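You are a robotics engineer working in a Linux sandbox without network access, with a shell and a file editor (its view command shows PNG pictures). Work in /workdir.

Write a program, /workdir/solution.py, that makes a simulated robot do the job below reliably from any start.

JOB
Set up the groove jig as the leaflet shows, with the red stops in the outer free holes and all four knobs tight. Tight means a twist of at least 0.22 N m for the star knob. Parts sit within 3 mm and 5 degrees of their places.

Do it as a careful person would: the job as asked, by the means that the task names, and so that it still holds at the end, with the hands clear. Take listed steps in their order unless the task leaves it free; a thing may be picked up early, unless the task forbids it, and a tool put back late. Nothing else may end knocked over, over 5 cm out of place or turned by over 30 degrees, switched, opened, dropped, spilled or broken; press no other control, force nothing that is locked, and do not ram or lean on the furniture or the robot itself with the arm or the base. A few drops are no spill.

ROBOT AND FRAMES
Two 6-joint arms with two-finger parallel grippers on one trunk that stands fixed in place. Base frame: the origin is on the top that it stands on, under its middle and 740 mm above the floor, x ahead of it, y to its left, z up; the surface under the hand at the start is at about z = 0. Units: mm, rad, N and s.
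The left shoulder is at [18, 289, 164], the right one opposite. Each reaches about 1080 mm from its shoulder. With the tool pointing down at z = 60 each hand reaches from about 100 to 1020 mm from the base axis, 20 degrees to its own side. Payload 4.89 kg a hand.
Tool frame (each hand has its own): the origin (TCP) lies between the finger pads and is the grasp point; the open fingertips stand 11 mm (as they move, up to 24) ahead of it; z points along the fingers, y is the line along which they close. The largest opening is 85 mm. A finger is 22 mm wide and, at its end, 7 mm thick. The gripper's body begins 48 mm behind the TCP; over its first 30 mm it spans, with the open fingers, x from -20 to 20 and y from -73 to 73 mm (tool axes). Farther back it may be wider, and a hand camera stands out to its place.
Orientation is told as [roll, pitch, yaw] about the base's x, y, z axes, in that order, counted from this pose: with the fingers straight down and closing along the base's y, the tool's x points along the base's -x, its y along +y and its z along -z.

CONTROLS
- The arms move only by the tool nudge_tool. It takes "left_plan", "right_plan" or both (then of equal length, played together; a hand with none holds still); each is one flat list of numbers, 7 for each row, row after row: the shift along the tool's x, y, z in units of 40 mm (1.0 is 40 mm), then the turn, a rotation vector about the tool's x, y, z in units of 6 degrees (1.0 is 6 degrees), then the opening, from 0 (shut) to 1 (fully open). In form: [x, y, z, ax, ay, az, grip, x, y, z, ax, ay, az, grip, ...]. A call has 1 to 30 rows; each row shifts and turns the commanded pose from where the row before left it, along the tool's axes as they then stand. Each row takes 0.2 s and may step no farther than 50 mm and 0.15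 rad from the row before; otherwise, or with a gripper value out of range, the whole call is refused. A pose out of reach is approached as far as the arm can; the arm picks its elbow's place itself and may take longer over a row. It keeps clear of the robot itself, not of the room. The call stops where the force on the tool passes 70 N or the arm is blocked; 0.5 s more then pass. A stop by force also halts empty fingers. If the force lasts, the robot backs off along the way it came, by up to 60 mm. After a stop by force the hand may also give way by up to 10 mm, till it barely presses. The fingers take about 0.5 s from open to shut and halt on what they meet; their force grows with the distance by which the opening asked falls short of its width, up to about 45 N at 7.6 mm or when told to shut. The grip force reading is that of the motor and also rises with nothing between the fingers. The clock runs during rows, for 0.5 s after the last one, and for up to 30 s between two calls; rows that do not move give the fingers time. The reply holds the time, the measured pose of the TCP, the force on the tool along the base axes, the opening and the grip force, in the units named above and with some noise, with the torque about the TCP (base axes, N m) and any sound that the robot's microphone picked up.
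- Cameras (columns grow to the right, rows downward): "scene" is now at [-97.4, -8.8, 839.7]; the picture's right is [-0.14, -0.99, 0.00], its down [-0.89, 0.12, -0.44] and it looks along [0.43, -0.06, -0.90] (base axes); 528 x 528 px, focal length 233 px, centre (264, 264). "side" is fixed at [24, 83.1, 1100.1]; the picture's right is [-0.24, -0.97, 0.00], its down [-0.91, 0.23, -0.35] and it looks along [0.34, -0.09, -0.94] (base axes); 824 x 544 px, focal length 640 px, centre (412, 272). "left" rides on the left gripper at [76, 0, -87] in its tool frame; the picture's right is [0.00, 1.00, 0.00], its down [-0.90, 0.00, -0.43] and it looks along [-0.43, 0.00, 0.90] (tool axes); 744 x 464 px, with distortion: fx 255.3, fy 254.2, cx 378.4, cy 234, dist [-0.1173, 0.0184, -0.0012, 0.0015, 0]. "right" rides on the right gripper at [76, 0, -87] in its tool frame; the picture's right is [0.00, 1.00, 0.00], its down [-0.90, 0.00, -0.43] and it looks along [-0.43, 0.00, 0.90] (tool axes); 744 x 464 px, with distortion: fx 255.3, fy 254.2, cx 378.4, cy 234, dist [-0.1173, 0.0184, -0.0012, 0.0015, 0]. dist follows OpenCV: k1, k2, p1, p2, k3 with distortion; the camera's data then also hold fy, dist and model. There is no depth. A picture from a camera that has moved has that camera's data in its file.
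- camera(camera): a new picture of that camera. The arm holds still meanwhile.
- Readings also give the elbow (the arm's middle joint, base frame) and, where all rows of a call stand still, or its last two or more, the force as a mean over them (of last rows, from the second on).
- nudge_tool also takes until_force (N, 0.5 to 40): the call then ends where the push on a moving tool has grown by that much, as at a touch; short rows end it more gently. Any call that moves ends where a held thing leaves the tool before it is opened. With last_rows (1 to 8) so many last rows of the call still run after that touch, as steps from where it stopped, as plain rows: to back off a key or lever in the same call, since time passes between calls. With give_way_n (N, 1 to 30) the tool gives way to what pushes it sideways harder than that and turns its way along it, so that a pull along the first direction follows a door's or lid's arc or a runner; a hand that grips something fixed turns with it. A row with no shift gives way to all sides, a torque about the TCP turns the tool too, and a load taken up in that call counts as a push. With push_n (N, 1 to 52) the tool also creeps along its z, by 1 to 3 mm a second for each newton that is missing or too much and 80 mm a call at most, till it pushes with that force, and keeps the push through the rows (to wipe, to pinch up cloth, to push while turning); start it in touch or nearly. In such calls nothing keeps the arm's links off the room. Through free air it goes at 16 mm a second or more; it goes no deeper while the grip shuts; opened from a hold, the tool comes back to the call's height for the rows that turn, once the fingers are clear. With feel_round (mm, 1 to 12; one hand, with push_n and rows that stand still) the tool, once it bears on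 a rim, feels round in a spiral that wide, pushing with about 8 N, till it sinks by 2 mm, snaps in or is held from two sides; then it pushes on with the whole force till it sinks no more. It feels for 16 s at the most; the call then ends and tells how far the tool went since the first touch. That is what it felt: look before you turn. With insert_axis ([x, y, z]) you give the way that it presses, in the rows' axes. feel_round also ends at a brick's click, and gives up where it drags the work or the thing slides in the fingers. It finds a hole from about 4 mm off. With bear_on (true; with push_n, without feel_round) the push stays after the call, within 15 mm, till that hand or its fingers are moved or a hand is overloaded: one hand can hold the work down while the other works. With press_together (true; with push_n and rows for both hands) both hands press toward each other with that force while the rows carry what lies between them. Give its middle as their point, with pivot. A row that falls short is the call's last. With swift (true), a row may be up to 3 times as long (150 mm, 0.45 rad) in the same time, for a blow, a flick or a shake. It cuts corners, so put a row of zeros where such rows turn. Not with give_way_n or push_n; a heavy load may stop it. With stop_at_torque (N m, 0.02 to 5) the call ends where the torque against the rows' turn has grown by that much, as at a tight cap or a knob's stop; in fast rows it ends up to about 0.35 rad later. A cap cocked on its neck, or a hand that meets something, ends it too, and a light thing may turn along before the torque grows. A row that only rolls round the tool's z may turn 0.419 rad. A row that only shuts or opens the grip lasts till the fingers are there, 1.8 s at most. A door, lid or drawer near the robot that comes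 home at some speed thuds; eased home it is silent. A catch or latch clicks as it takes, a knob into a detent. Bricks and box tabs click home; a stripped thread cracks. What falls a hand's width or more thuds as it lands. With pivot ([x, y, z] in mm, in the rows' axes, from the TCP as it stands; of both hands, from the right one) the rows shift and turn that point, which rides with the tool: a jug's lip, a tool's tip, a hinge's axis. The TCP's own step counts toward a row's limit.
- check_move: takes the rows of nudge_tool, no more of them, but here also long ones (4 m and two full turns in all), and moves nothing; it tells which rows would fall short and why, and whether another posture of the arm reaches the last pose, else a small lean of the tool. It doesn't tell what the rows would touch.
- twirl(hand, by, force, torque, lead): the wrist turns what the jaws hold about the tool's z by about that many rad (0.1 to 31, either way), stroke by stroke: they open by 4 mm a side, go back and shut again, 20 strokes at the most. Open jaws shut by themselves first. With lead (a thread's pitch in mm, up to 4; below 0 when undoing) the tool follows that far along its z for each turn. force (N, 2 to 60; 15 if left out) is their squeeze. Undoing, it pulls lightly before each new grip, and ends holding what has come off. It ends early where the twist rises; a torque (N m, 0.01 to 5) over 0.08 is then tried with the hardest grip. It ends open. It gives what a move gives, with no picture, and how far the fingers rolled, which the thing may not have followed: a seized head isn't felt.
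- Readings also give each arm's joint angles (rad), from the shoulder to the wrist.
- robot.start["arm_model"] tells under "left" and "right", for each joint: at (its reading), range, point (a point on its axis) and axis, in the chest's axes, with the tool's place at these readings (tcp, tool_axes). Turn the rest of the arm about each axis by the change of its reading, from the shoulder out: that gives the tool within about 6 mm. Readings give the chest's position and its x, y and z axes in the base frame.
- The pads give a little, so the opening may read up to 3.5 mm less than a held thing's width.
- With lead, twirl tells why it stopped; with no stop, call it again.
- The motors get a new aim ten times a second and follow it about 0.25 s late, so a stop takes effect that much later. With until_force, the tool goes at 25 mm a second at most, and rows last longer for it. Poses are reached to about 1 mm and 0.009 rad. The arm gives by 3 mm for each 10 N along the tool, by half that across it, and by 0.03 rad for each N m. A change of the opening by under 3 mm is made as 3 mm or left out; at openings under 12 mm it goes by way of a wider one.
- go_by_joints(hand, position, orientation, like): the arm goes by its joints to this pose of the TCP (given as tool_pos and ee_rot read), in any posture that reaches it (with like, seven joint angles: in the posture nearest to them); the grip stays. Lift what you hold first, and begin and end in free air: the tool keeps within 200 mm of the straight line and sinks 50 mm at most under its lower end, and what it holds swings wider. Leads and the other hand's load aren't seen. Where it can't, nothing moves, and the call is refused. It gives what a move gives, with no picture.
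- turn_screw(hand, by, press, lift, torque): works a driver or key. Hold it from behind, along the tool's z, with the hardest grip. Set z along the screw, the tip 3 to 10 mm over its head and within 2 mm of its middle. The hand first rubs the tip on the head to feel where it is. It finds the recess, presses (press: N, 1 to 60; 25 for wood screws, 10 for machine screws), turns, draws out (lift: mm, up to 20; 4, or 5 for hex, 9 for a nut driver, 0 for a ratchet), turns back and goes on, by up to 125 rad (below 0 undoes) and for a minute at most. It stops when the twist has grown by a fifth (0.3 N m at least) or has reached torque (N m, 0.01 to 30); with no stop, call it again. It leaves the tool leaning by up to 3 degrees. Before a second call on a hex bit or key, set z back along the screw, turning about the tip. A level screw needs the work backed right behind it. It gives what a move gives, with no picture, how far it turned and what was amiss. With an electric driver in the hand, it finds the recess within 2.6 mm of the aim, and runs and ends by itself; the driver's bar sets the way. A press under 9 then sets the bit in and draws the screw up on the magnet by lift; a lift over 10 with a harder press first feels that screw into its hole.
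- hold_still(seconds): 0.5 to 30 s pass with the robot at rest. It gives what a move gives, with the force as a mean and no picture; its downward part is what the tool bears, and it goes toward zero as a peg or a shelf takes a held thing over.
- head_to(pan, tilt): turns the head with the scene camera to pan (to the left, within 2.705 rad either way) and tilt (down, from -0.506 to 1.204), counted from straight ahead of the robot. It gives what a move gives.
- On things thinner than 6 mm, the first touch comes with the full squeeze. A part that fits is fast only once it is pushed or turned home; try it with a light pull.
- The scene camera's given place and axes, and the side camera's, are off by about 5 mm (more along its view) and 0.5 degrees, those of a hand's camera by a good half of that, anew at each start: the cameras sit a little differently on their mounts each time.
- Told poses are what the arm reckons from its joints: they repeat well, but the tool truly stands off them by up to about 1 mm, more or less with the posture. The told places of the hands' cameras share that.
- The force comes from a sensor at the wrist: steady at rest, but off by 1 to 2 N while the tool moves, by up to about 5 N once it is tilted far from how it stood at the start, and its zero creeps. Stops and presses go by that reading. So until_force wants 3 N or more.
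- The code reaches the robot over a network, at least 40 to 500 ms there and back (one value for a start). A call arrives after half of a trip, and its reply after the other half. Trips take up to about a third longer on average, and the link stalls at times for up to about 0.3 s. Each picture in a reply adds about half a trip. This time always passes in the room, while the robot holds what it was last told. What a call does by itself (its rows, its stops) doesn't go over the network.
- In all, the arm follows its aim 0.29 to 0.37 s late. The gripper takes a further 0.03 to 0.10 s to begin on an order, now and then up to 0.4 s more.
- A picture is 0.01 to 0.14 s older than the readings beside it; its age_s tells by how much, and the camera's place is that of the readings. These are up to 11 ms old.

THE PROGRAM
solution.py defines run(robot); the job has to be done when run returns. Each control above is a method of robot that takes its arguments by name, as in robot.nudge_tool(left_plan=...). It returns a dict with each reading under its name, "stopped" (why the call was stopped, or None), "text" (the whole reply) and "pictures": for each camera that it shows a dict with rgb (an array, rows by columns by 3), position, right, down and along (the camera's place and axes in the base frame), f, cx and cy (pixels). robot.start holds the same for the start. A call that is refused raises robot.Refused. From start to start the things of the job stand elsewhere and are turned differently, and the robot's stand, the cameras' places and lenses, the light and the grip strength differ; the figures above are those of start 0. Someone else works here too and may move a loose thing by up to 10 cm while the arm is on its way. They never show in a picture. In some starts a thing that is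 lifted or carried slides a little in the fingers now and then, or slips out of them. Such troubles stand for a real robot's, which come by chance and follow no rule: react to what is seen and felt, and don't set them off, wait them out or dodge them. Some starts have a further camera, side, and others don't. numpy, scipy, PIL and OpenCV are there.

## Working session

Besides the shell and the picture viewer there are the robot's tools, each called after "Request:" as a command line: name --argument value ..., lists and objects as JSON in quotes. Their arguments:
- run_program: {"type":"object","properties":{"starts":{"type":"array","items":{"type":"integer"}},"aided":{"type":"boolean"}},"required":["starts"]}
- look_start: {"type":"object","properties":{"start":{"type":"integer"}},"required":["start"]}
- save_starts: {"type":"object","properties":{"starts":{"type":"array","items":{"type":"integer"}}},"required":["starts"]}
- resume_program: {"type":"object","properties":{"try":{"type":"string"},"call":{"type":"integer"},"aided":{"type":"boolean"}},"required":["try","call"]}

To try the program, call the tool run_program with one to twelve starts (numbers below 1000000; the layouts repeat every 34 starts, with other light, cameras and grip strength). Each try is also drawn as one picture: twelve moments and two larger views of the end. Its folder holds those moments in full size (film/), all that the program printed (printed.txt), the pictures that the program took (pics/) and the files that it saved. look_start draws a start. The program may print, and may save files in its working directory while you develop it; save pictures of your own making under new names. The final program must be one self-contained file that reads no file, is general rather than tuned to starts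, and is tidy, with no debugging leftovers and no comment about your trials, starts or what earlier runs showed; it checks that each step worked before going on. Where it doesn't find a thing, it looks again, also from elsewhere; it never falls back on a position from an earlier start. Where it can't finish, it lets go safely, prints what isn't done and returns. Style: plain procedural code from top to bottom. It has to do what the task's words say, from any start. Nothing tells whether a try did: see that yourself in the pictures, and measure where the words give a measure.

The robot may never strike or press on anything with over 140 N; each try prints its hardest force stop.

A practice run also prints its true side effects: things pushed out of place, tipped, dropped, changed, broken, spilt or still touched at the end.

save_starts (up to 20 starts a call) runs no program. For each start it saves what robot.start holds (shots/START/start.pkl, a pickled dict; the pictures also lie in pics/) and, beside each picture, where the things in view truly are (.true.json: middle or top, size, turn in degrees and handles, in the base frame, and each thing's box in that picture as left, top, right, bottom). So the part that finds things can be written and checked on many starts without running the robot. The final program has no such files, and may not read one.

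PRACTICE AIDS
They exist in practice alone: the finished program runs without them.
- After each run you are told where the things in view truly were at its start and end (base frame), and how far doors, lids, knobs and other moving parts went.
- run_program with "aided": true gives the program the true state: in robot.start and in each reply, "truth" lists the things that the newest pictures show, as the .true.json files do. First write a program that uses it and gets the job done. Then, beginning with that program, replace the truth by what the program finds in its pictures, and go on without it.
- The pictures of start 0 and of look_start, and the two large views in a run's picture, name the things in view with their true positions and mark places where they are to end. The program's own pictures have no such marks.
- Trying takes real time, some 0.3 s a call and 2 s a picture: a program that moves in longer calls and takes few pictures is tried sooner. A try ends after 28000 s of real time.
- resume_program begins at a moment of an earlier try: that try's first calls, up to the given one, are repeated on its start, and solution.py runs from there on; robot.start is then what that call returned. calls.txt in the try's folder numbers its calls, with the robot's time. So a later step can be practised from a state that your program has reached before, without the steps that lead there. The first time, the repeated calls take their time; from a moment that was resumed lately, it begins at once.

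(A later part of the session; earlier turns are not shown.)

```bash
cd /workdir && cat mk.sh && wc -l src/* && cat src/a_head.py src/b_geom.py src/c_move.py
```

```text
#!/bin/bash
cd /workdir; cat src/*.py > lib.py; cat lib.py $@ > solution.py; python3 -m py_compile solution.py
   75 src/a_head.py
  283 src/b_geom.py
  205 src/c_move.py
  141 src/d_cam.py
  155 src/e_fit.py
  263 src/f_find.py
   95 src/g_survey.py
  210 src/h_grasp.py
  345 src/i_handle.py
  117 src/j_job.py
 1889 total
"""Set up the groove jig: battens, drawer front, index pins, guide rails, star knobs, end stops.

Lengths are in mm and angles in rad. A pose is a 4 x 4 matrix in the robot's base frame.
A part's frame has its origin in the middle of its underside, x along it and z up.
"""
from dataclasses import dataclass
from itertools import product
from types import SimpleNamespace

import cv2
import numpy as np
from scipy.ndimage import map_coordinates
from scipy.optimize import least_squares
from scipy.spatial.transform import Rotation

# The parts: length, width and height, and where their holes lie along them.
SIZE = {"plate": (200, 360, 18), "batten": (180, 36, 19), "front": (262, 52, 18),
        "rail": (340, 38, 10), "stop": (156, 18, 16), "pin": (18, 18, 58),
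        "knob": (35, 32, 24), "holder": (176, 147, 22), "leaflet": (420, 305, 1)}
HOLES = {"batten": (-62, 62), "front": (-117, 117), "rail": (-150, -92, -55, 55, 92, 150),
         "stop": ()}
HOLE_RADIUS = 4.3
LEAST_SHARE = {"batten": 0.6, "front": 0.62, "pin": 0.4, "rail": 0.55, "knob": 0.55, "stop": 0.45}
NEEDED = {"batten": 2, "front": 1, "pin": 2, "rail": 2, "knob": 4, "stop": 2}
PEG_LENGTH, PEG_PITCH = 9, 62
PIN_SHAFT, KNOB_HUB, KNOB_HUB_RADIUS = 28, 12, 11
PIN_PROFILE = ((3, 0), (4, 1), (4, 14), (4, 27.9), (9, 28), (9, 32), (7.4, 36), (7.2, 42), (7.5, 47),
               (8.8, 52), (8.8, 56), (7.5, 58))

# The jig and its bench, in the frame of the base plate (x away from the robot, y to its left).
STUDS = ((62, 150), (-62, 150), (62, -150), (-62, -150))
STUD_TOP = 57
PIN_HOLES = ((0, 117), (0, -117))
PLATE_SCREWS = ((90, 100), (-90, 100), (90, -100), (-90, -100))
BACK_WALL, SIDE_WALL, BENCH_LEFT, BENCH_FRONT = 354, -620, 620, -446
HOLDER_AT, LEAFLET_AT = (150, -312), (237, 0)
LEAFLET_PROFILE = ((-96, 0), (55, 265), (96, 0))
LEAFLET_WIDTH = 420

# Handling: the fingers' gap a side (with a cost) and how far above its place a part is lined up.
PICK_GAPS, RELEASE_GAP, PICK_RISE = ((10, 0.0), (5, 0.3)), 4, 55
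ENTRY = {"batten": 39, "front": 19, "pin": 28, "rail": 20, "knob": 10, "stop": 9}
HOVER = {kind: height + 7 for kind, height in ENTRY.items()}
THREAD_PITCH, KNOB_TORQUE = 1.25, 0.38

# The robot.
HANDS = ("left", "right")
SIDE = {"left": -1, "right": 1}
UPPER_ARM, FOREARM, WRIST_OFFSET, WRIST_LINK, WRIST_TO_TCP = 425, 392, 134, 100, 242
MAX_ROLL, MAX_OPENING = 2.9, 85
CAMERA_AT = np.array([76.0, 0.0, -87.0])
UP = np.array([0.0, 0.0, 1.0])
# Spheres (x, y, z, radius in the tool frame) that the controller keeps clear of the robot's links.
TOOL_GUARD = np.array([(0, 0, -242, 95), (0, 0, -190, 95), (0, 0, -142, 92), (0, 0, -105, 78), (0, 0, -70, 78),
                       (0, 45, -65, 52), (0, -45, -65, 52), (0, 30, 10, 27), (0, -30, 10, 27), (*CAMERA_AT, 42)])

state = SimpleNamespace()


@dataclass(eq=False)
class Thing:
    """A part, with the share of its edges that were seen and, when held, its pose in the tool's frame."""
    kind: str
    pose: np.ndarray
    share: float = 1.0
    in_hand: np.ndarray = None
    width: float = 0.0


class Setback(Exception):
    """An attempt at a step went wrong; the step can be tried again."""


class Failure(Exception):
    """A step can't be done."""


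# ---------------------------------------------------------------- geometry

def shift(x=0.0, y=0.0, z=0.0):
    pose = np.eye(4)
    pose[:3, 3] = x, y, z
    return pose


def turn(x=0.0, y=0.0, z=0.0):
    pose = np.eye(4)
    pose[:3, :3] = Rotation.from_rotvec([x, y, z]).as_matrix()
    return pose


def flat_pose(x, y, z, yaw):
    return shift(x, y, z) @ turn(z=yaw)


def tool_pose(position, yaw, lean=0.0):
    """Fingers down, turned by yaw, then leaned about the line along which they close."""
    return flat_pose(*position, yaw) @ turn(y=np.pi + lean)


def apply(pose, points):
    return np.asarray(points, float) @ np.swapaxes(pose[..., :3, :3], -1, -2) + (
        pose[..., None, :3, 3] if pose.ndim > 2 else pose[:3, 3])


def inverse(pose):
    return np.linalg.inv(pose)


def unit(vector):
    return vector / np.linalg.norm(vector, axis=-1, keepdims=True)


def dot(a, b):
    return (a * b).sum(-1)


def yaw_of(pose):
    return np.arctan2(pose[1, 0], pose[0, 0])


def distance(a, b):
    return np.linalg.norm(a[:3, 3] - b[:3, 3])


def angle_between(a, b):
    return Rotation.from_matrix(a[:3, :3].T @ b[:3, :3]).magnitude()


def chain(start, end, count):
    """Evenly spaced points from start to end, along the last axis but one."""
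    share = np.linspace(0, 1, count)[:, None]
    return start[..., None, :] * (1 - share) + end[..., None, :] * share


def box(pose, low, high):
    low, high = np.array(low, float), np.array(high, float)
    return pose @ shift(*(low + high) / 2), (high - low) / 2


def part_box(kind, pose):
    length, width, height = SIZE[kind]
    return box(pose, (-length / 2, -width / 2, 0), (length / 2, width / 2, height))


def thing_box(kind, pose, margin=0.0):
    """The box round a part; round a pin, round its head."""
    length, width, height = SIZE[kind]
    return box(pose, (-length / 2 - margin, -width / 2 - margin, PIN_SHAFT * (kind == "pin") - margin),
               (length / 2 + margin, width / 2 + margin, height + margin))


def middle(kind, pose):
    return pose[..., :3, 3] + pose[..., :3, 2] * SIZE[kind][2] / 2


def box_gap(boxes, centres, radii):
    """Least gap between the boxes and the spheres, for each set of spheres."""
    gap = np.full(centres.shape[:-2], np.inf)
    for pose, half in boxes:
        beyond = np.abs((centres - pose[:3, 3]) @ pose[:3, :3]) - half
        outside = np.linalg.norm(np.maximum(beyond, 0), axis=-1)
        gap = np.minimum(gap, (outside + np.minimum(beyond.max(-1), 0) - radii).min(-1))
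    return gap


def point_gaps(a, b):
    squares = dot(a, a)[..., :, None] + dot(b, b)[..., None, :] - 2 * a @ np.swapaxes(b, -1, -2)
    return np.sqrt(np.maximum(squares, 0))


# ---------------------------------------------------------------- the robot's shape

def wrist_axes(hand, position, along):
    """The arm's forward and sideways directions and the axis of its middle wrist joint."""
    reach = (position - WRIST_TO_TCP * along - state.shoulder[hand])[..., :2]
    radius = np.maximum(np.linalg.norm(reach, axis=-1), WRIST_OFFSET)
    heading = np.arctan2(reach[..., 1], reach[..., 0]) - SIDE[hand] * np.arcsin(WRIST_OFFSET / radius)
    forward = np.stack([np.cos(heading), np.sin(heading), 0 * heading], -1)
    left = np.cross(UP, forward)
    return forward, SIDE[hand] * left, unit(np.cross(along, left))


def wrist_roll(hand, poses):
    along = poses[..., :3, 2]
    axis = wrist_axes(hand, poses[..., :3, 3], along)[2]
    ahead = -poses[..., :3, 0]
    return np.arctan2(dot(ahead, np.cross(axis, along)), dot(ahead, axis))


def pose_with_roll(hand, position, along, roll):
    axis = wrist_axes(hand, position, along)[2]
    x = -(np.cos(roll)[..., None] * axis + np.sin(roll)[..., None] * np.cross(axis, along))
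    poses = np.tile(np.eye(4), position.shape[:-1] + (1, 1))
    poses[..., :3, :] = np.stack([x, np.cross(along, x), along, position], -1)
    return poses


def arm_spheres(hand, poses):
    """Spheres that fill the arm at these tool poses, and how far it is from its own limits."""
    position, along = poses[:, :3, 3], poses[:, :3, 2]
    forward, inward, axis = wrist_axes(hand, position, along)
    shoulder = np.broadcast_to(state.shoulder[hand], position.shape)
    wrist3 = position - WRIST_TO_TCP * along
    wrist2 = wrist3 - WRIST_LINK * axis
    wrist1 = wrist2 - (WRIST_OFFSET - 7) * inward
    out, rise = dot(wrist1 - shoulder, forward), (wrist1 - shoulder)[:, 2]
    span = np.hypot(out, rise)
    lift = np.arctan2(rise, out) + np.arccos(np.clip(
        (UPPER_ARM ** 2 + span ** 2 - FOREARM ** 2) / (2 * UPPER_ARM * span), -1, 1))
    elbow = shoulder + UPPER_ARM * (np.cos(lift)[:, None] * forward + np.sin(lift)[:, None] * UP)
    # Each link: its spheres, their radius, and the room that the controller keeps round it.
    links = [(chain(shoulder * [1, 1, 0], shoulder - 100 * UP, 2), 75, 75),
             (chain(shoulder - 70 * UP, shoulder + 15 * UP, 3), 62, 66),
             (chain(shoulder, shoulder + 150 * inward, 4), 62, 68),
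             (chain(shoulder + 138 * inward, elbow + 138 * inward, 12), 52, 75),
             (chain(elbow + 150 * inward, elbow + 15 * inward, 4), 62, 62),
             (chain(elbow + 7 * inward, wrist1, 11), 42, 45),
             (chain(wrist1 - 20 * inward, wrist2, 5), 43, None),
             (chain(wrist2 - 20 * axis, wrist3, 4), 43, None),
             (chain(wrist3 - 20 * along, position - 130 * along, 5), 42, None)]
    guards = apply(poses, TOOL_GUARD[:, :3])
    slack = [span - 162, UPPER_ARM + FOREARM - 25 - span, 200 * (MAX_ROLL - np.abs(wrist_roll(hand, poses))),
             200 * (0.9 - np.abs(dot(along, inward))), 200 * (forward[:, 0] + 0.8)]
    slack += [(point_gaps(centres, guards) - TOOL_GUARD[:, 3]).min((1, 2)) - room for centres, _, room in links if room]
    return (np.concatenate([link[0] for link in links], 1),
            np.concatenate([np.full(link[0].shape[1], float(link[1])) for link in links]),
            np.min(slack, 0))


def fingertip(opening):
    """How far the fingertips stand ahead of the TCP."""
    return 11 + 57 * (np.cos(np.arcsin(opening / 114 - 0.105)) - 0.766)


def gripper_spheres(opening):
    """Rows of x, y, z and radius in the tool frame: fingers, links, body and camera."""
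    tip, half = fingertip(opening), opening / 2
    spheres = [(0, 0, -100, 38), (0, 0, -130, 38), (0, 0, -68, 20), (55, 0, -122, 14)]
    spheres += [(x, y, -54, 7) for x in (-9, 9) for y in (-11, 0, 11)]
    for side in (-1, 1):
        spheres += [(x, side * (half + 3.7), tip - back, 3.7)
                    for x in (-7.5, 0, 7.5) for back in (3.7, 11, 18, 26, 33)]
        spheres += [(x, side * (half + 10), tip - back, 3.7) for x in (-4, 4) for back in (11.5, 18, 25, 32)]
        knuckle, root = np.array([half + 25, tip - 51]), np.array([half + 8, tip - 40])
        joints = np.vstack([chain(root, knuckle, 3), chain(root, np.array([13, -77]), 4)[1:],
                            chain(knuckle, np.array([56 + opening / 14, -63 - opening / 3.5]), 4)[1:]])
        spheres += [(x, side * y, z, 8) for y, z in joints for x in (-10, 0, 10)]
        spheres.append((0, side * 24, -68, 20))
    return np.array(spheres + [(81, 0, -99, 29)], float)


def part_spheres(kind):
    """Rows of x, y, z and radius that fill a part, in its own frame."""
    length, width, height = SIZE[kind]
    if kind == "pin":
        return np.array([(0, 0, z, 4) for z in (4, 12, 20)] + [(0, 0, z, 9) for z in (37, 49)], float)
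    radius = min(width, height) / 2
    spheres = [(x, y, radius, radius)
               for x in np.linspace(radius - length / 2, length / 2 - radius, int(length / 16) + 1)
               for y in {radius - width / 2, width / 2 - radius}]
    if kind == "stop":
        spheres += [(x, 0, 4 - PEG_LENGTH, 4) for x in (-PEG_PITCH, PEG_PITCH)]
    return np.array(spheres, float)


def load_spheres(kind, in_hand):
    spheres = part_spheres(kind)
    return np.c_[apply(in_hand, spheres[:, :3]), spheres[:, 3]]


def body_spheres(hand, pose):
    """The whole arm and its gripper, with the tool at that pose."""
    centres, radii, _ = arm_spheres(hand, pose[None])
    gripper = gripper_spheres(measured_opening(hand))
    return np.vstack([centres[0], apply(pose, gripper[:, :3])]), np.r_[radii, gripper[:, 3]]


# ---------------------------------------------------------------- the room's shape

def leaflet_boxes():
    if state.leaflet is None:
        return [box(np.eye(4), (440, -400, 0), (800, 350, 270))]
    boxes = []
    for (x0, z0), (x1, z1) in zip(LEAFLET_PROFILE, LEAFLET_PROFILE[1:]):
        panel = state.leaflet @ shift(x0, 0, z0) @ turn(y=-np.arctan2(z1 - z0, x1 - x0))
        boxes.append(box(panel, (0, -LEAFLET_WIDTH / 2, -6), (np.hypot(x1 - x0, z1 - z0), LEAFLET_WIDTH / 2, 1)))
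    return boxes


def room_boxes():
    """What no link may touch: the head's pole, the leaflet and the walls (taken as near until the jig is found)."""
    boxes = [box(np.eye(4), (-150, -55, 0), (70, 55, 110)),
             box(np.eye(4), (-220, -50, 0), (-10, 50, 950))] + leaflet_boxes()
    frame = shift(340, 90) if state.plate is None else state.plate
    return boxes + [box(frame, (BACK_WALL, -2000, 0), (2000, 2000, 2000)),
                    box(frame, (-2000, -2000, 0), (2000, SIDE_WALL, 2000))]


def holder_pose():
    return state.plate @ shift(*HOLDER_AT)


def support_boxes():
    """The level tops on which a loose part may lie."""
    return [part_box("plate", state.plate), part_box("holder", holder_pose())] + [
        part_box(thing.kind, thing.pose) for thing in state.fitted if thing.kind in HOLES]


def bench_boxes(skip=None):
    """The bench and what stands on it, but for one thing."""
    boxes = [box(np.eye(4), (-2000, -2000, -500), (2000, 2000, 0))]
    if state.plate is not None:
        boxes += [part_box("plate", state.plate), part_box("holder", holder_pose())]
        boxes += [box(state.plate, (x - 4, y - 4, 0), (x + 4, y + 4, STUD_TOP)) for x, y in STUDS]
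    return boxes + [part_box(thing.kind, thing.pose) for thing in state.loose + state.fitted if thing is not skip]


def other(hand):
    return HANDS[hand == "left"]


def guard_spheres(hand, poses):
    centres, radii, _ = arm_spheres(hand, poses)
    return np.concatenate([centres, apply(poses, TOOL_GUARD[:, :3])], 1), np.r_[radii + 20, TOOL_GUARD[:, 3]]


def arms_gaps(hand, poses, other_poses):
    """For each pose of the other arm and each of this one: the gap between the two arms' guards."""
    centres, radii = guard_spheres(hand, poses)
    others, _ = guard_spheres(other(hand), other_poses)
    return np.array([(point_gaps(centres, rest) - radii[:, None] - radii).min((1, 2)) for rest in others])


def arm_room(hand, poses, other_poses=None):
    """The gap that the arm's links keep to the room, and its slack to the controller's limits.

    The other arm counts where poses are given for it; it may take the best of them.
    """
    centres, radii, slack = arm_spheres(hand, poses)
    moving = radii < 75
    floor = (centres[:, -25:, 2] - radii[-25:]).min(1) - 70
    if other_poses is not None:
        slack = np.minimum(slack, arms_gaps(hand, poses, other_poses).max(0))
    return np.minimum(box_gap(room_boxes(), centres[:, moving], radii[moving]), floor), slack


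def at_ease(hand, poses, other_poses=None):
    gap, slack = arm_room(hand, poses, other_poses)
    return (gap > 12) & (slack > 5)


def tool_room(poses, spheres, boxes):
    """Gap that spheres riding on the tool keep to the boxes."""
    centres = apply(poses, spheres[:, :3])
    low, high = centres.min((0, 1)), centres.max((0, 1))
    near = [b for b in boxes if box_gap([b], (low + high)[None] / 2, np.linalg.norm(high - low) / 2) < 70]
    return np.minimum(box_gap(near, centres, spheres[:, 3]), 30)


# ---------------------------------------------------------------- moving

def measured_pose(hand):
    pose = shift(*state.reply[hand + "_tool_pos"])
    pose[:3, :3] = Rotation.from_euler("xyz", state.reply[hand + "_ee_rot"]).as_matrix()
    return pose @ turn(y=np.pi)


def measured_opening(hand):
    return float(np.clip(state.reply[hand + "_opening"], 0, MAX_OPENING))


def straight(start, end, step=40.0, angle=0.12):
    """Poses on the straight way from start (left out) to end."""
    spin = Rotation.from_matrix(start[:3, :3].T @ end[:3, :3]).as_rotvec()
    count = int(np.ceil(max(distance(start, end) / step, np.linalg.norm(spin) / angle, 1)))
    share = np.arange(1, count + 1)[:, None] / count
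    poses = np.tile(np.eye(4), (count, 1, 1))
    poses[:, :3, :3] = start[:3, :3] @ Rotation.from_rotvec(share * spin).as_matrix()
    poses[:, :3, 3] = start[:3, 3] + share * (end[:3, 3] - start[:3, 3])
    return poses


def rows_for(hand, poses):
    rows, before = [], state.aim[hand]
    for pose in poses:
        step = inverse(before) @ pose
        spin = Rotation.from_matrix(step[:3, :3]).as_rotvec()
        rows += [*step[:3, 3] / 40, *spin / np.radians(6), state.grip[hand] / MAX_OPENING]
        before = pose
    return [float(value) for value in rows]


def follow(hand, poses, **options):
    """Run the tool through the poses. Returns why it was stopped, or None."""
    for first in range(0, len(poses), 30):
        batch = poses[first:first + 30]
        state.reply = state.robot.nudge_tool(**{hand + "_plan": rows_for(hand, batch)}, **options)
        reached = measured_pose(hand)
        if state.reply["stopped"] or distance(reached, batch[-1]) > 15:
            state.aim[hand] = reached
            return state.reply["stopped"] or "fell short"
        state.aim[hand] = batch[-1]
    return None


def retrack(hand):
    """In free air the commanded pose is the measured one, but for the arm's small play."""
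    reached = measured_pose(hand)
    if distance(reached, state.aim[hand]) > 1.0:
        state.aim[hand] = shift(*(reached[:3, 3] - state.aim[hand][:3, 3])) @ state.aim[hand]
    if angle_between(reached, state.aim[hand]) > 0.009:
        state.aim[hand] = state.aim[hand].copy()
        state.aim[hand][:3, :3] = reached[:3, :3]


def move_straight(hand, pose, step=25.0, **options):
    return follow(hand, straight(state.aim[hand], pose, step, step / 250), **options)


def set_grip(hand, opening):
    state.grip[hand] = float(np.clip(opening, 0, MAX_OPENING))
    follow(hand, [state.aim[hand]] * 2)
    return measured_opening(hand)


def sweep(hand, start, end):
    """Poses from start (left out) to end, turning the wrist the way that its joint allows."""
    ends = np.array([start, end])
    rolls = wrist_roll(hand, ends)
    count = int(max(distance(start, end) / 36, (abs(rolls[1] - rolls[0]) + np.linalg.norm(
        end[:3, 2] - start[:3, 2])) / 0.12)) + 1
    while True:
        poses = pose_with_roll(hand, chain(start[:3, 3], end[:3, 3], count + 1),
                               unit(chain(start[:3, 2], end[:3, 2], count + 1)),
                               np.linspace(*rolls, count + 1))
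        spins = Rotation.from_matrix(np.swapaxes(poses[:-1, :3, :3], 1, 2) @ poses[1:, :3, :3])
        if spins.magnitude().max() < 0.135 or count > 90:
            return poses[1:]
        count += 1 + count // 6


def riding_spheres(hand):
    spheres = gripper_spheres(max(measured_opening(hand), state.grip[hand]))
    held = state.held[hand]
    return spheres if held is None else np.vstack([spheres, load_spheres(held.kind, held.in_hand)])


def free_way(hand, poses, start, goal, margin=14.0):
    """Whether the poses are clear; near its ends a way may be as tight as they are."""
    ends = np.array([start, goal])
    away = np.linalg.norm(poses[:, None, :3, 3] - ends[:, :3, 3], axis=-1)
    spheres, boxes = riding_spheres(hand), room_boxes() + bench_boxes()
    if offered := state.held[other(hand)]:
        boxes.append(part_box(offered.kind, measured_pose(other(hand)) @ offered.in_hand))
    if state.held[hand] is not None:
        load = load_spheres(state.held[hand].kind, state.held[hand].in_hand)
        centres, radii, _ = arm_spheres(hand, poses)
        if (point_gaps(centres, apply(poses, load[:, :3])) - radii[:, None] - load[:, 3]).min() < 8:
            return False
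    poses = np.concatenate([ends, poses])
    gap, slack = arm_room(hand, poses, measured_pose(other(hand))[None])
    room = tool_room(poses, spheres, boxes)
    return min(gap[1], room[1]) > 0 and all(
        (gaps[2:] >= np.minimum(wanted, (gaps[:2] - 2 + 0.1 * away).min(1))).all()
        for gaps, wanted in ((gap, 10), (slack, 0), (room, margin)))


def candidate_ways(hand, start, goal):
    """Lists of poses to pass through: first the plain ways, then random detours."""
    def raised(pose, height, backwards=0.0):
        return shift(z=max(height - pose[2, 3], 0)) @ pose @ shift(z=-backwards)

    yield []
    for height in (130, 170, 230, 300, 370):
        yield [raised(start, height), raised(goal, height)]
    for _ in range(300):
        height = state.random.uniform(120, 380)
        heading = SIDE[hand] * state.random.uniform(-0.6, 1.3)
        place = state.shoulder[hand] * [1, 1, 0] + height * UP + state.random.uniform(290, 480) * np.array(
            [np.cos(heading), np.sin(heading), 0])
        roll = np.clip(wrist_roll(hand, np.array([start, goal])) @ state.random.dirichlet([0.5, 0.5])
                       + state.random.normal(0, 0.4), -MAX_ROLL, MAX_ROLL)
        ends = [raised(pose, state.random.uniform(0, height), state.random.uniform(0, 60)) for pose in (start, goal)]
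        yield [ends[0], pose_with_roll(hand, place, -UP, np.array(roll)), ends[1]]


def short_rows(hand, poses):
    """Which of the poses the controller says that it would not reach."""
    try:
        reply = state.robot.check_move(**{hand + "_plan": rows_for(hand, poses)})
    except state.robot.Refused:
        return list(range(len(poses)))
    rows = reply["text"].partition("fall short:")[2].partition("(")[0]
    return [int(word) - 1 for word in rows.replace(",", " ").split() if word.isdigit()]


def thinned(poses, count):
    return poses[::-1][::len(poses) // count + 1][::-1]


def can_reach(hand, tool):
    """Whether the controller lets the hand go down to this pose from above it."""
    above = shift(z=PICK_RISE) @ tool
    outside = above @ shift(z=-80)
    poses = np.concatenate([thinned(sweep(hand, state.aim[hand], outside), 22), straight(outside, above),
                            straight(above, tool, 20)])
    return max(short_rows(hand, poses), default=0) < len(poses) - 4


def plan_way(hand, goal):
    start, refusals = state.aim[hand], 0
    for stops in candidate_ways(hand, start, goal):
        corners = [start] + stops + [goal]
        legs = [sweep(hand, a, b) for a, b in zip(corners, corners[1:])
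                if b is goal or distance(a, b) > 1 or angle_between(a, b) > 0.01]
        poses = np.concatenate(legs)
        if max(map(len, legs)) < 90 and free_way(hand, poses, start, goal):
            if not short_rows(hand, thinned(poses, 30)):
                return poses
            refusals += 1
            if refusals > 5:
                break
    return None


def rest_poses(hand):
    """Poses in which the arm waits, clear of the jig."""
    spots = ((380, 470, 300), (380, 330, 300), (360, 330, 520), (480, 330, 560), (300, 620, 300), (330, 440, 480))
    poses = np.array([tool_pose((x, -SIDE[hand] * y, z), yaw) for yaw in (0, -SIDE[hand] * 0.8) for x, y, z in spots])
    return poses[at_ease(hand, poses)]


def make_room(hand, busy):
    """Take this arm out of the way of the other one, which is to pass through those poses."""
    gap = arms_gaps(other(hand), busy, state.aim[hand][None]).min()
    if gap > 50 or state.held[hand] is not None:
        return
    rests = rest_poses(hand)
    gaps = arms_gaps(other(hand), busy, rests)
    merit = np.minimum(gaps.min(1), 100) + 3 * np.minimum(gaps[:, 0], 10)
    for index in np.argsort(-merit, kind="stable")[:3]:
        if distance(rests[index], state.aim[hand]) < 10 or go_to(hand, rests[index]):
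            return


def go_to(hand, goal):
    retrack(hand)
    poses = plan_way(hand, goal)
    if poses is None or (why := follow(hand, poses)):
        log('  NO WAY', hand, goal[:3, 3].round(), poses is not None and why)
        return False
    retrack(hand)
    if distance(state.aim[hand], goal) > 2 or angle_between(state.aim[hand], goal) > 0.015:
        move_straight(hand, goal)
        retrack(hand)
    return distance(state.aim[hand], goal) < 4 and angle_between(state.aim[hand], goal) < 0.04


def travel(hand, goal):
    """Go to the goal through free air. Returns whether the tool got there."""
    make_room(other(hand), sweep(hand, state.aim[hand], goal)[::-3])
    return go_to(hand, goal)
```

```bash
cd /workdir; cat t_dev.py
```

```text
import pickle,os,json,time,traceback
DATA=[]; CALLS=[0]; LOG=[]
_tv=take_view
def take_view(h):
    v=_tv(h); DATA.append((getattr(state,'tag',''),h,v.picture,{k:x for k,x in state.reply.items() if k!='pictures'},pickle.dumps(frozen()))); log('  [view %d]'%(len(DATA)-1)); return v
def log(*a):
    s=' '.join(map(str,a))
    if s.startswith('  [view') and LOG: LOG[-1]+=' '+s.strip()
    else: LOG.append(s)
_print=print
def print(*a): _print(len(state.fitted),*a); log('!!',*a)
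def show(): log(' '.join('%s(%.0f,%.0f,%.0f|%.2f|%.2f)'%(t.kind[0],*middle(t.kind,t.pose),t.pose[2,2],t.share) for t in state.loose))
class Counting:
    def __init__(s,r): s.r=r; s.Refused=r.Refused; s.start=r.start
    def __getattr__(s,n):
        f=getattr(s.r,n)
        def g(*a,**k):
            CALLS[0]+=1; r=f(*a,**k)
            st=r.get('stopped')
            if st and 'as much as was asked' not in st and n!='twirl': log('  STOP',CALLS[0],st[:150])
            snd=[l for l in r.get('text','').split('\n') if 'sound' in l or 'heard' in l]
            if snd: log('  SOUND',CALLS[0],snd)
            return r
        return g
def frozen():
    s={k:v for k,v in vars(state).items() if k not in('robot','reply','shapes','grasps')}
    s['loose']=[vars(t) for t in state.loose]; s['fitted']=[vars(t) for t in state.fitted]; s['held']={h:t and vars(t) for h,t in state.held.items()}
    return s
def thaw(s):
    vars(state).update(s); state.loose=[Thing(**t) for t in s['loose']]; state.fitted=[Thing(**t) for t in s['fitted']]; state.held={h:t and Thing(**t) for h,t in s['held'].items()}
def checkpoint(name):
    pickle.dump((CALLS[0],frozen(),{k:x for k,x in state.reply.items() if k!='pictures'}),open('cp_%03d.pkl'%CALLS[0],'wb')); log('#',CALLS[0],name,'t=%.0f'%state.reply['time_s'],'real=%.0f'%(time.time()-T0))
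    open('log.txt','w').write('\n'.join(LOG)+'\n')
_do_step,_survey,_begin,_run,_steps,_search=do_step,survey,begin,run,job_steps,search
def search(kind): log('SEARCH',kind); _search(kind); show()
def do_step(kind,place):
    if SKIP[0]>0: SKIP[0]-=1; return
    checkpoint(kind); state.tag=kind; _do_step(kind,place)
def survey():
    if state.plate is None: _survey(); show()
SKIP=[0]
def begin(robot):
    _begin(robot); state.robot=Counting(robot)
    if robot.start.get('time_s',9)>=1:
        CALLS[0],s,rep=pickle.load(open(open('/workdir/resume.txt').read().strip(),'rb')); thaw(s); SKIP[0]=len(state.fitted)
        state.reply=rep; state.reply=robot.hold_still(seconds=0.5)
        for h in HANDS: retrack(h)
def dev_torque(h):
    if sum(t.kind=='knob' for t in state.fitted)!=1: return
    set_grip(h,0); T=state.aim[h]; out=[]
    for a in (0,.02,.04,.06,.08,.1,.13,.16):
        follow(h,[T@turn(z=a)]*3); out.append('%.3f:%.2f'%(angle_between(T,measured_pose(h)),wrench(h)[5]))
        if abs(wrench(h)[5])>.42: break
    log('  torque',measured_opening(h),' '.join(out))
def run(robot):
    global T0
    T0=time.time(); np.set_printoptions(suppress=True)
    try: _run(robot)
    except Exception: log(traceback.format_exc()); _print(traceback.format_exc()[-500:])
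    finally:
        checkpoint('end'); pickle.dump(DATA,open('data3.pkl','wb'))
```

```bash
cd /workdir && cat src/d_cam.py src/e_fit.py
```

```text
# ---------------------------------------------------------------- pictures

def pixel_rays(picture, pixels):
    matrix = np.array([[picture["f"], 0, picture["cx"]], [0, picture["fy"], picture["cy"]], [0, 0, 1]])
    flat = cv2.undistortPointsIter(np.asarray(pixels, float).reshape(-1, 1, 2), matrix,
                                   np.asarray(picture["dist"], float), None, None, (3, 40, 1e-8))[:, 0]
    return unit(np.c_[flat, np.ones(len(flat))])


def camera_pose(view):
    return view.told @ state.mount[view.hand]


def project(view, points, camera=None):
    """Column, row and distance of each point in the picture."""
    picture = view.picture
    local = apply(inverse(camera_pose(view) if camera is None else camera), points)
    depth = np.maximum(local[..., 2], 1e-3)
    x, y = np.clip(local[..., 0] / depth, -4, 4), np.clip(local[..., 1] / depth, -4, 4)
    k1, k2, p1, p2 = picture["dist"][:4]
    r2 = x * x + y * y
    scale = 1 + r2 * (k1 + k2 * r2)
    return np.stack([(x * scale + 2 * p1 * x * y + p2 * (r2 + 2 * x * x)) * picture["f"] + picture["cx"],
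                     (y * scale + p1 * (r2 + 2 * y * y) + 2 * p2 * x * y) * picture["fy"] + picture["cy"],
                     np.linalg.norm(local, axis=-1)], -1)


def sphere_depth(origin, rays, centres, radii):
    """Distance along each ray to the first sphere that it meets."""
    offsets = centres - origin
    keep = np.linalg.norm(offsets, axis=1) > radii
    along = rays @ offsets[keep].T
    inside = radii[keep] ** 2 - dot(offsets, offsets)[keep] + along ** 2
    return np.where((inside > 0) & (along > 0), along - np.sqrt(np.abs(inside)), np.inf).min(1)


def box_depth(origin, rays, boxes):
    """Distance along each ray to the first box that it meets."""
    depth = np.full(len(rays), np.inf)
    for pose, half in boxes:
        start, way = apply(inverse(pose), origin), rays @ pose[:3, :3] + 1e-9
        faces = np.sort([(-half - start) / way, (half - start) / way], axis=0)
        enter, leave = faces[0].max(1), faces[1].min(1)
        depth = np.where((enter < leave) & (enter > 0), np.minimum(depth, enter), depth)
    return depth


def make_view(hand, picture):
    """A picture with its camera's pose and a coarse map of where the robot blocks the view."""
    told = shift(*picture["position"])
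    told[:3, :3] = Rotation.from_matrix(np.c_[picture["right"], picture["down"], picture["along"]]).as_matrix()
    view = SimpleNamespace(hand=hand, picture=picture, told=told, tool=measured_pose(hand))
    height, width = picture["rgb"].shape[:2]
    grid = np.mgrid[2:height:4, 2:width:4][::-1].transpose(1, 2, 0)
    view.rays = pixel_rays(picture, grid)
    camera = camera_pose(view)
    own, own_radii = body_spheres(hand, view.tool)
    rest, rest_radii = body_spheres(other(hand), measured_pose(other(hand)))
    own_radii = own_radii + np.where(own_radii > 40, 10, 1.5)
    depth = sphere_depth(camera[:3, 3], view.rays @ camera[:3, :3].T, np.vstack([own, rest]),
                         np.r_[own_radii, rest_radii + 12])
    view.depth = depth.reshape(grid.shape[:2])
    view.smooth = cv2.GaussianBlur(picture["rgb"].astype(np.float32), (0, 0), 0.6)
    view.log = np.log(view.smooth + 6)
    view.bench = bench_colour(view)
    return view


def take_view(hand):
    return make_view(hand, state.robot.camera(camera=hand)["pictures"][hand])


def in_sight(view, spots):
    """Whether projected points lie in the picture with no part of the robot before them."""
    height, width = view.log.shape[:2]
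    u, v = spots[..., 0], spots[..., 1]
    inside = (u > 2) & (u < width - 3) & (v > 2) & (v < height - 3)
    row, column = np.clip(v / 4, 0, view.depth.shape[0] - 1), np.clip(u / 4, 0, view.depth.shape[1] - 1)
    return inside & (view.depth[row.astype(int), column.astype(int)] > spots[..., 2])


def viewing_poses(hand, target, height):
    """Tool poses from which the hand's camera sees the target well, the best first."""
    poses, costs = [], []
    for yaw, lean, slant in product(np.arange(-np.pi, np.pi, np.pi / 6), (0, -0.3, 0.3, 0.6), (0.2, 0.45)):
        pose = tool_pose((0, 0, 0), yaw, lean)
        sight = pose[:3, :3] @ [-np.sin(slant), 0, np.cos(slant)]
        pose[:3, 3] = target - sight * height / -sight[2] - pose[:3, :3] @ CAMERA_AT
        poses.append(pose)
        costs.append(0.5 * abs(lean) + 2 * np.arccos(-sight[2]) ** 2 + 0.2 * slant)
    poses = np.array(poses)
    costs += 0.1 * np.abs(wrist_roll(hand, poses) - wrist_roll(hand, state.aim[hand]))
    clear = at_ease(hand, poses, rest_poses(other(hand))) & (
        tool_room(poses, riding_spheres(hand), room_boxes() + bench_boxes()) > 15)
    centres, radii, _ = arm_spheres(hand, poses)
    around = target + 0.2 * height * np.array([(0, 0, 0), (1, 0, 0), (-1, 0, 0), (0, 1, 0), (0, -1, 0)])
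    for index in np.flatnonzero(clear):
        eye = apply(poses[index], CAMERA_AT)
        rays, reach = unit(around - eye), np.linalg.norm(around - eye, axis=1)
        depth = np.minimum(sphere_depth(eye, rays, centres[index, 2:], radii[2:]), box_depth(eye, rays, room_boxes()))
        costs[index] += (depth < reach - 10) @ [3, 0.3, 0.3, 0.3, 0.3]
    return [poses[index] for index in np.argsort(costs) if clear[index]]


def look_at(hand, target, height):
    """A picture of the target from about that far above it, or None where the hand can't get there."""
    for pose in viewing_poses(hand, np.asarray(target, float), height)[:4]:
        if travel(hand, pose):
            return take_view(hand)
    return None


def view_from_aside(hand):
    """A second picture from a little to the side, as a list: together with the first it gives depth."""
    for side in (60, -60):
        if go_to(hand, shift(z=15) @ state.aim[hand] @ shift(y=side)):
            return [take_view(hand)]
    return []


def plan_map(view, frame, low, high, cell):
    """The picture laid onto the x-y plane of a frame: log colours, what is in sight, and the points."""
    x, y = np.meshgrid(np.arange(low[0], high[0], cell), np.arange(low[1], high[1], cell), indexing="ij")
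    points = apply(frame, np.stack([x, y, 0 * x], -1))
    spots = project(view, points)
    maps = spots.astype(np.float32)
    return cv2.remap(view.log, maps[..., 0], maps[..., 1], cv2.INTER_LINEAR), in_sight(view, spots), points


def bench_colour(view):
    """The bench is grey and fills most of the picture: it gives the colour cast and the exposure."""
    colours, seen, points = plan_map(view, np.eye(4), (60, -700), (700, 650), 6)
    eye = camera_pose(view)[:3, 3]
    colours = colours[seen & (np.linalg.norm(points - eye, axis=-1) < 2.2 * eye[2] + 100)]
    tint = colours - colours[:, 1:2]
    grey = (np.abs(tint[:, 0]) < 0.25) & (np.abs(tint[:, 2]) < 0.3)
    for reach in (0.15, 0.08):
        grey = np.abs(tint - np.median(tint[grey], axis=0)).max(1) < reach
    return np.median(colours[grey], axis=0)


# ---------------------------------------------------------------- fitting shapes to pictures

def circle(radius, count, lobes=0.0):
    angle = np.arange(count) * 2 * np.pi / count
    return (radius + lobes * np.cos(6 * angle))[:, None] * np.c_[np.cos(angle), np.sin(angle)]


def rectangle(length, width):
    corners = np.array([(1, -1), (1, 1), (-1, 1), (-1, -1), (1, -1)]) * (length / 2, width / 2)
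    return np.vstack([chain(a, b, int(max(np.linalg.norm(b - a) / 9, 6)) + 1)[:-1]
                      for a, b in zip(corners, corners[1:])])


def solid(outline, levels, centre=(0, 0)):
    """A closed mesh: the outline at each (scale, height), with a cap at both ends."""
    levels = [(0, levels[0][1]), *levels, (0, levels[-1][1])]
    return np.array([np.c_[outline * scale + centre, np.full(len(outline), float(z))] for scale, z in levels])


def make_shape(meshes, rings=()):
    """The edges and faces of the meshes. A ring (x, y, z, radius, up) is a round mark on a face."""
    edges, faces = [], []
    for mesh in meshes:
        beside = np.roll(mesh, -1, 1)
        normal = unit(np.cross(beside[1:] - mesh[:-1], mesh[1:] - beside[:-1]))
        faces.append(np.stack([(mesh[1:] + mesh[:-1] + beside[1:] + beside[:-1]) / 4, normal], -2).reshape(-1, 2, 3))
        for start, end, one, two in ((mesh[1:-1], beside[1:-1], normal[:-1], normal[1:]),
                                     (mesh[1:-2], mesh[2:-1], normal[1:-1], np.roll(normal, 1, 1)[1:-1])):
            edges.append(np.stack([(start + end) / 2, unit(end - start), one, two], -2)[dot(one, two) < 0.9999])
    for x, y, z, radius, up in rings:
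        out = np.c_[circle(1, 16), np.zeros(16)]
        edges.append(np.stack([(x, y, z) + radius * out, np.cross(UP, out), up * UP + 0 * out, up * UP + 0 * out], 1))
    edges, faces = np.concatenate(edges), np.concatenate(faces)
    return SimpleNamespace(meshes=meshes, points=edges[:, 0], tangents=edges[:, 1], normals=edges[:, 2:],
                           faces=faces[:, 0], face_normals=faces[:, 1])


def make_shapes():
    def block(length, width, height):
        return solid(rectangle(length, width), [(1, 0), (1, height / 2), (1, height)])

    def holes(kind):
        return [(x, 0, z, HOLE_RADIUS, up) for x in HOLES[kind] for z, up in ((0, -1), (SIZE[kind][2], 1))]

    shapes = {kind: make_shape([block(*SIZE[kind])], holes(kind)) for kind in ("batten", "front", "rail")}
    shapes["plate"] = make_shape([block(*SIZE["plate"])], [(x, y, SIZE["plate"][2], HOLE_RADIUS, 1) for x, y in PIN_HOLES])
    shapes["leaflet"] = make_shape([block(*SIZE["leaflet"])])
    shapes["stop"] = make_shape([block(*SIZE["stop"])] + [
        solid(circle(3.5, 12), [(1, -PEG_LENGTH), (1, -5), (1, -0.5)], (x, 0)) for x in (-PEG_PITCH, PEG_PITCH)])
    shapes["pin"] = make_shape([solid(circle(1, 24), PIN_PROFILE)])
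    shapes["knob"] = make_shape([solid(circle(15.0, 48, 2.5), [(1, KNOB_HUB), (1, 24)]),
                                 solid(circle(KNOB_HUB_RADIUS, 24), [(1, 0), (1, KNOB_HUB / 2), (1, KNOB_HUB)])])
    return shapes


def inside(mesh, points):
    centre, heights = mesh[0, 0, :2], mesh[1:-1, 0, 2]
    rims = mesh[1:-1, :, :2] - centre
    offsets = points[..., :2] - centre
    radius = np.interp(np.arctan2(offsets[..., 1], offsets[..., 0]), np.arctan2(rims[0, :, 1], rims[0, :, 0]),
                       np.linalg.norm(rims[0], axis=1), period=2 * np.pi)
    scale = np.interp(points[..., 2], heights, np.linalg.norm(rims[:, 0], axis=1) / np.linalg.norm(rims[0, 0]), 0, 0)
    return np.linalg.norm(offsets, axis=-1) < radius * scale - 0.3


def unhidden(view, kind, pose, points, screens):
    """Which points of a part neither the part itself, the robot nor the screening boxes hide."""
    eye = camera_pose(view)[:3, 3]
    world = apply(pose, points)
    spots = project(view, world)
    seen = in_sight(view, spots) & (box_depth(eye, unit(world - eye), screens) > spots[:, 2] - 3)
    if kind in ("pin", "knob", "stop"):
        way = points[:, None] + np.arange(2, 40, 3)[:, None] * unit(apply(inverse(pose), eye) - points)[:, None]
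        for mesh in state.shapes[kind].meshes:
            seen &= ~inside(mesh, way).any(1)
    return seen


def seen_edges(view, kind, pose, screens):
    """The part's edge points that the picture should show, and the edges' directions there."""
    shape = state.shapes[kind]
    facing = dot(shape.normals, unit(apply(inverse(pose), camera_pose(view)[:3, 3]) - shape.points)[:, None])
    most, least, bend = facing.max(1), facing.min(1), dot(shape.normals[:, 0], shape.normals[:, 1])
    outline = (least <= 0) & (most > np.where(bend < 0.3, 0.2, 0))
    crease = (least > 0.2) & ((bend < 0.3) | (bend > 0.9999)) & ((bend > 0.3) | (kind not in ("plate", "knob", "pin")))
    chosen = np.flatnonzero(outline | crease)
    chosen = chosen[unhidden(view, kind, pose, shape.points[chosen], screens)]
    return shape.points[chosen], shape.tangents[chosen]


def sample(image, spots):
    spots = spots.astype(np.float32)
    return cv2.remap(image, spots[..., 0], spots[..., 1], cv2.INTER_LINEAR, borderMode=cv2.BORDER_REPLICATE)


def find_edges(view, pose, points, tangents, reach):
    """For each point the nearest clear edge in the picture: its pixel, its normal and its strength."""
    spots = project(view, apply(pose, points))[:, :2]
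    along = unit(project(view, apply(pose, points + 0.5 * tangents))[:, :2] - spots + 1e-9)
    across = along[:, ::-1] * (1, -1)
    steps = np.arange(-reach - 2, reach + 2.1, 0.5)
    profile = np.mean([sample(view.smooth, (spots + side * along)[:, None] + steps[:, None] * across[:, None])
                       for side in (-1, 0, 1)], 0)
    change = profile[:, 4:] - profile[:, :-4]
    slope = np.linalg.norm(change, axis=2)
    contrast = np.linalg.norm(change / (profile[:, 4:] + profile[:, :-4] + 30), axis=2) * 2
    steps = steps[2:-2]
    peak = (slope[:, 1:-1] >= slope[:, 2:]) & (slope[:, 1:-1] > slope[:, :-2])
    merit = peak * np.sqrt(np.minimum(contrast[:, 1:-1], 0.6)) * np.exp(-0.7 * (steps[1:-1] / reach) ** 2)
    rows, best = np.arange(len(points)), merit.argmax(1) + 1
    before, at, after = (slope[rows, best + k] for k in (-1, 0, 1))
    offset = steps[best] + np.clip(0.25 * (after - before) / np.maximum(2 * at - before - after, 1e-6), -0.5, 0.5)
    strength = np.clip((contrast[rows, best] - 0.06) / 0.14, 0, 1) * peak.any(1)
    return spots + offset[:, None] * across, across, strength


def nudged(pose, change):
    return pose @ shift(*change[:3]) @ turn(*change[3:6])


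def fit_edges(views, kind, place, spread, reaches, screens=()):
    """Find the values for which place(values, view), the part's pose, lays its edges on the pictures'.

    spread tells how far each value is likely to be from zero. Returns the values, the share of
    the expected edge points that were found, and their number.
    """
    spread = np.array(spread, float)
    values, share, count = np.zeros(len(spread)), 0.0, 0
    for reach in reaches:
        matches = []
        for view in views:
            pose = place(values, view)
            points, tangents = seen_edges(view, kind, pose, screens)
            if len(points) > 3:
                matches.append((view, points, *find_edges(view, pose, points, tangents, reach)))
        if not matches:
            return values, 0.0, 0
        strength = np.concatenate([match[4] for match in matches])

        def misses(trial):
            return np.concatenate([dot(project(view, apply(place(trial, view), points))[:, :2] - found, across)
                                   for view, points, found, across, _ in matches])

        miss = misses(values)
        slopes = np.array([misses(values + 0.01 * step) - miss for step in np.diag(spread)]).T / 0.01
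        step = np.zeros(len(spread))
        for tolerance in np.geomspace(reach, max(reach / 6, 0.5), 6):
            weighted = slopes.T * (strength / (1 + ((miss + slopes @ step) / tolerance) ** 2) ** 2 / 4)
            step = -np.linalg.solve(weighted @ slopes + np.eye(len(spread)), weighted @ miss + values / spread)
        values = values + step * spread
        found = strength * (np.abs(miss + slopes @ step) < 1.0)
        share, count = found.mean(), int(found.sum())
    return values, share, count
```

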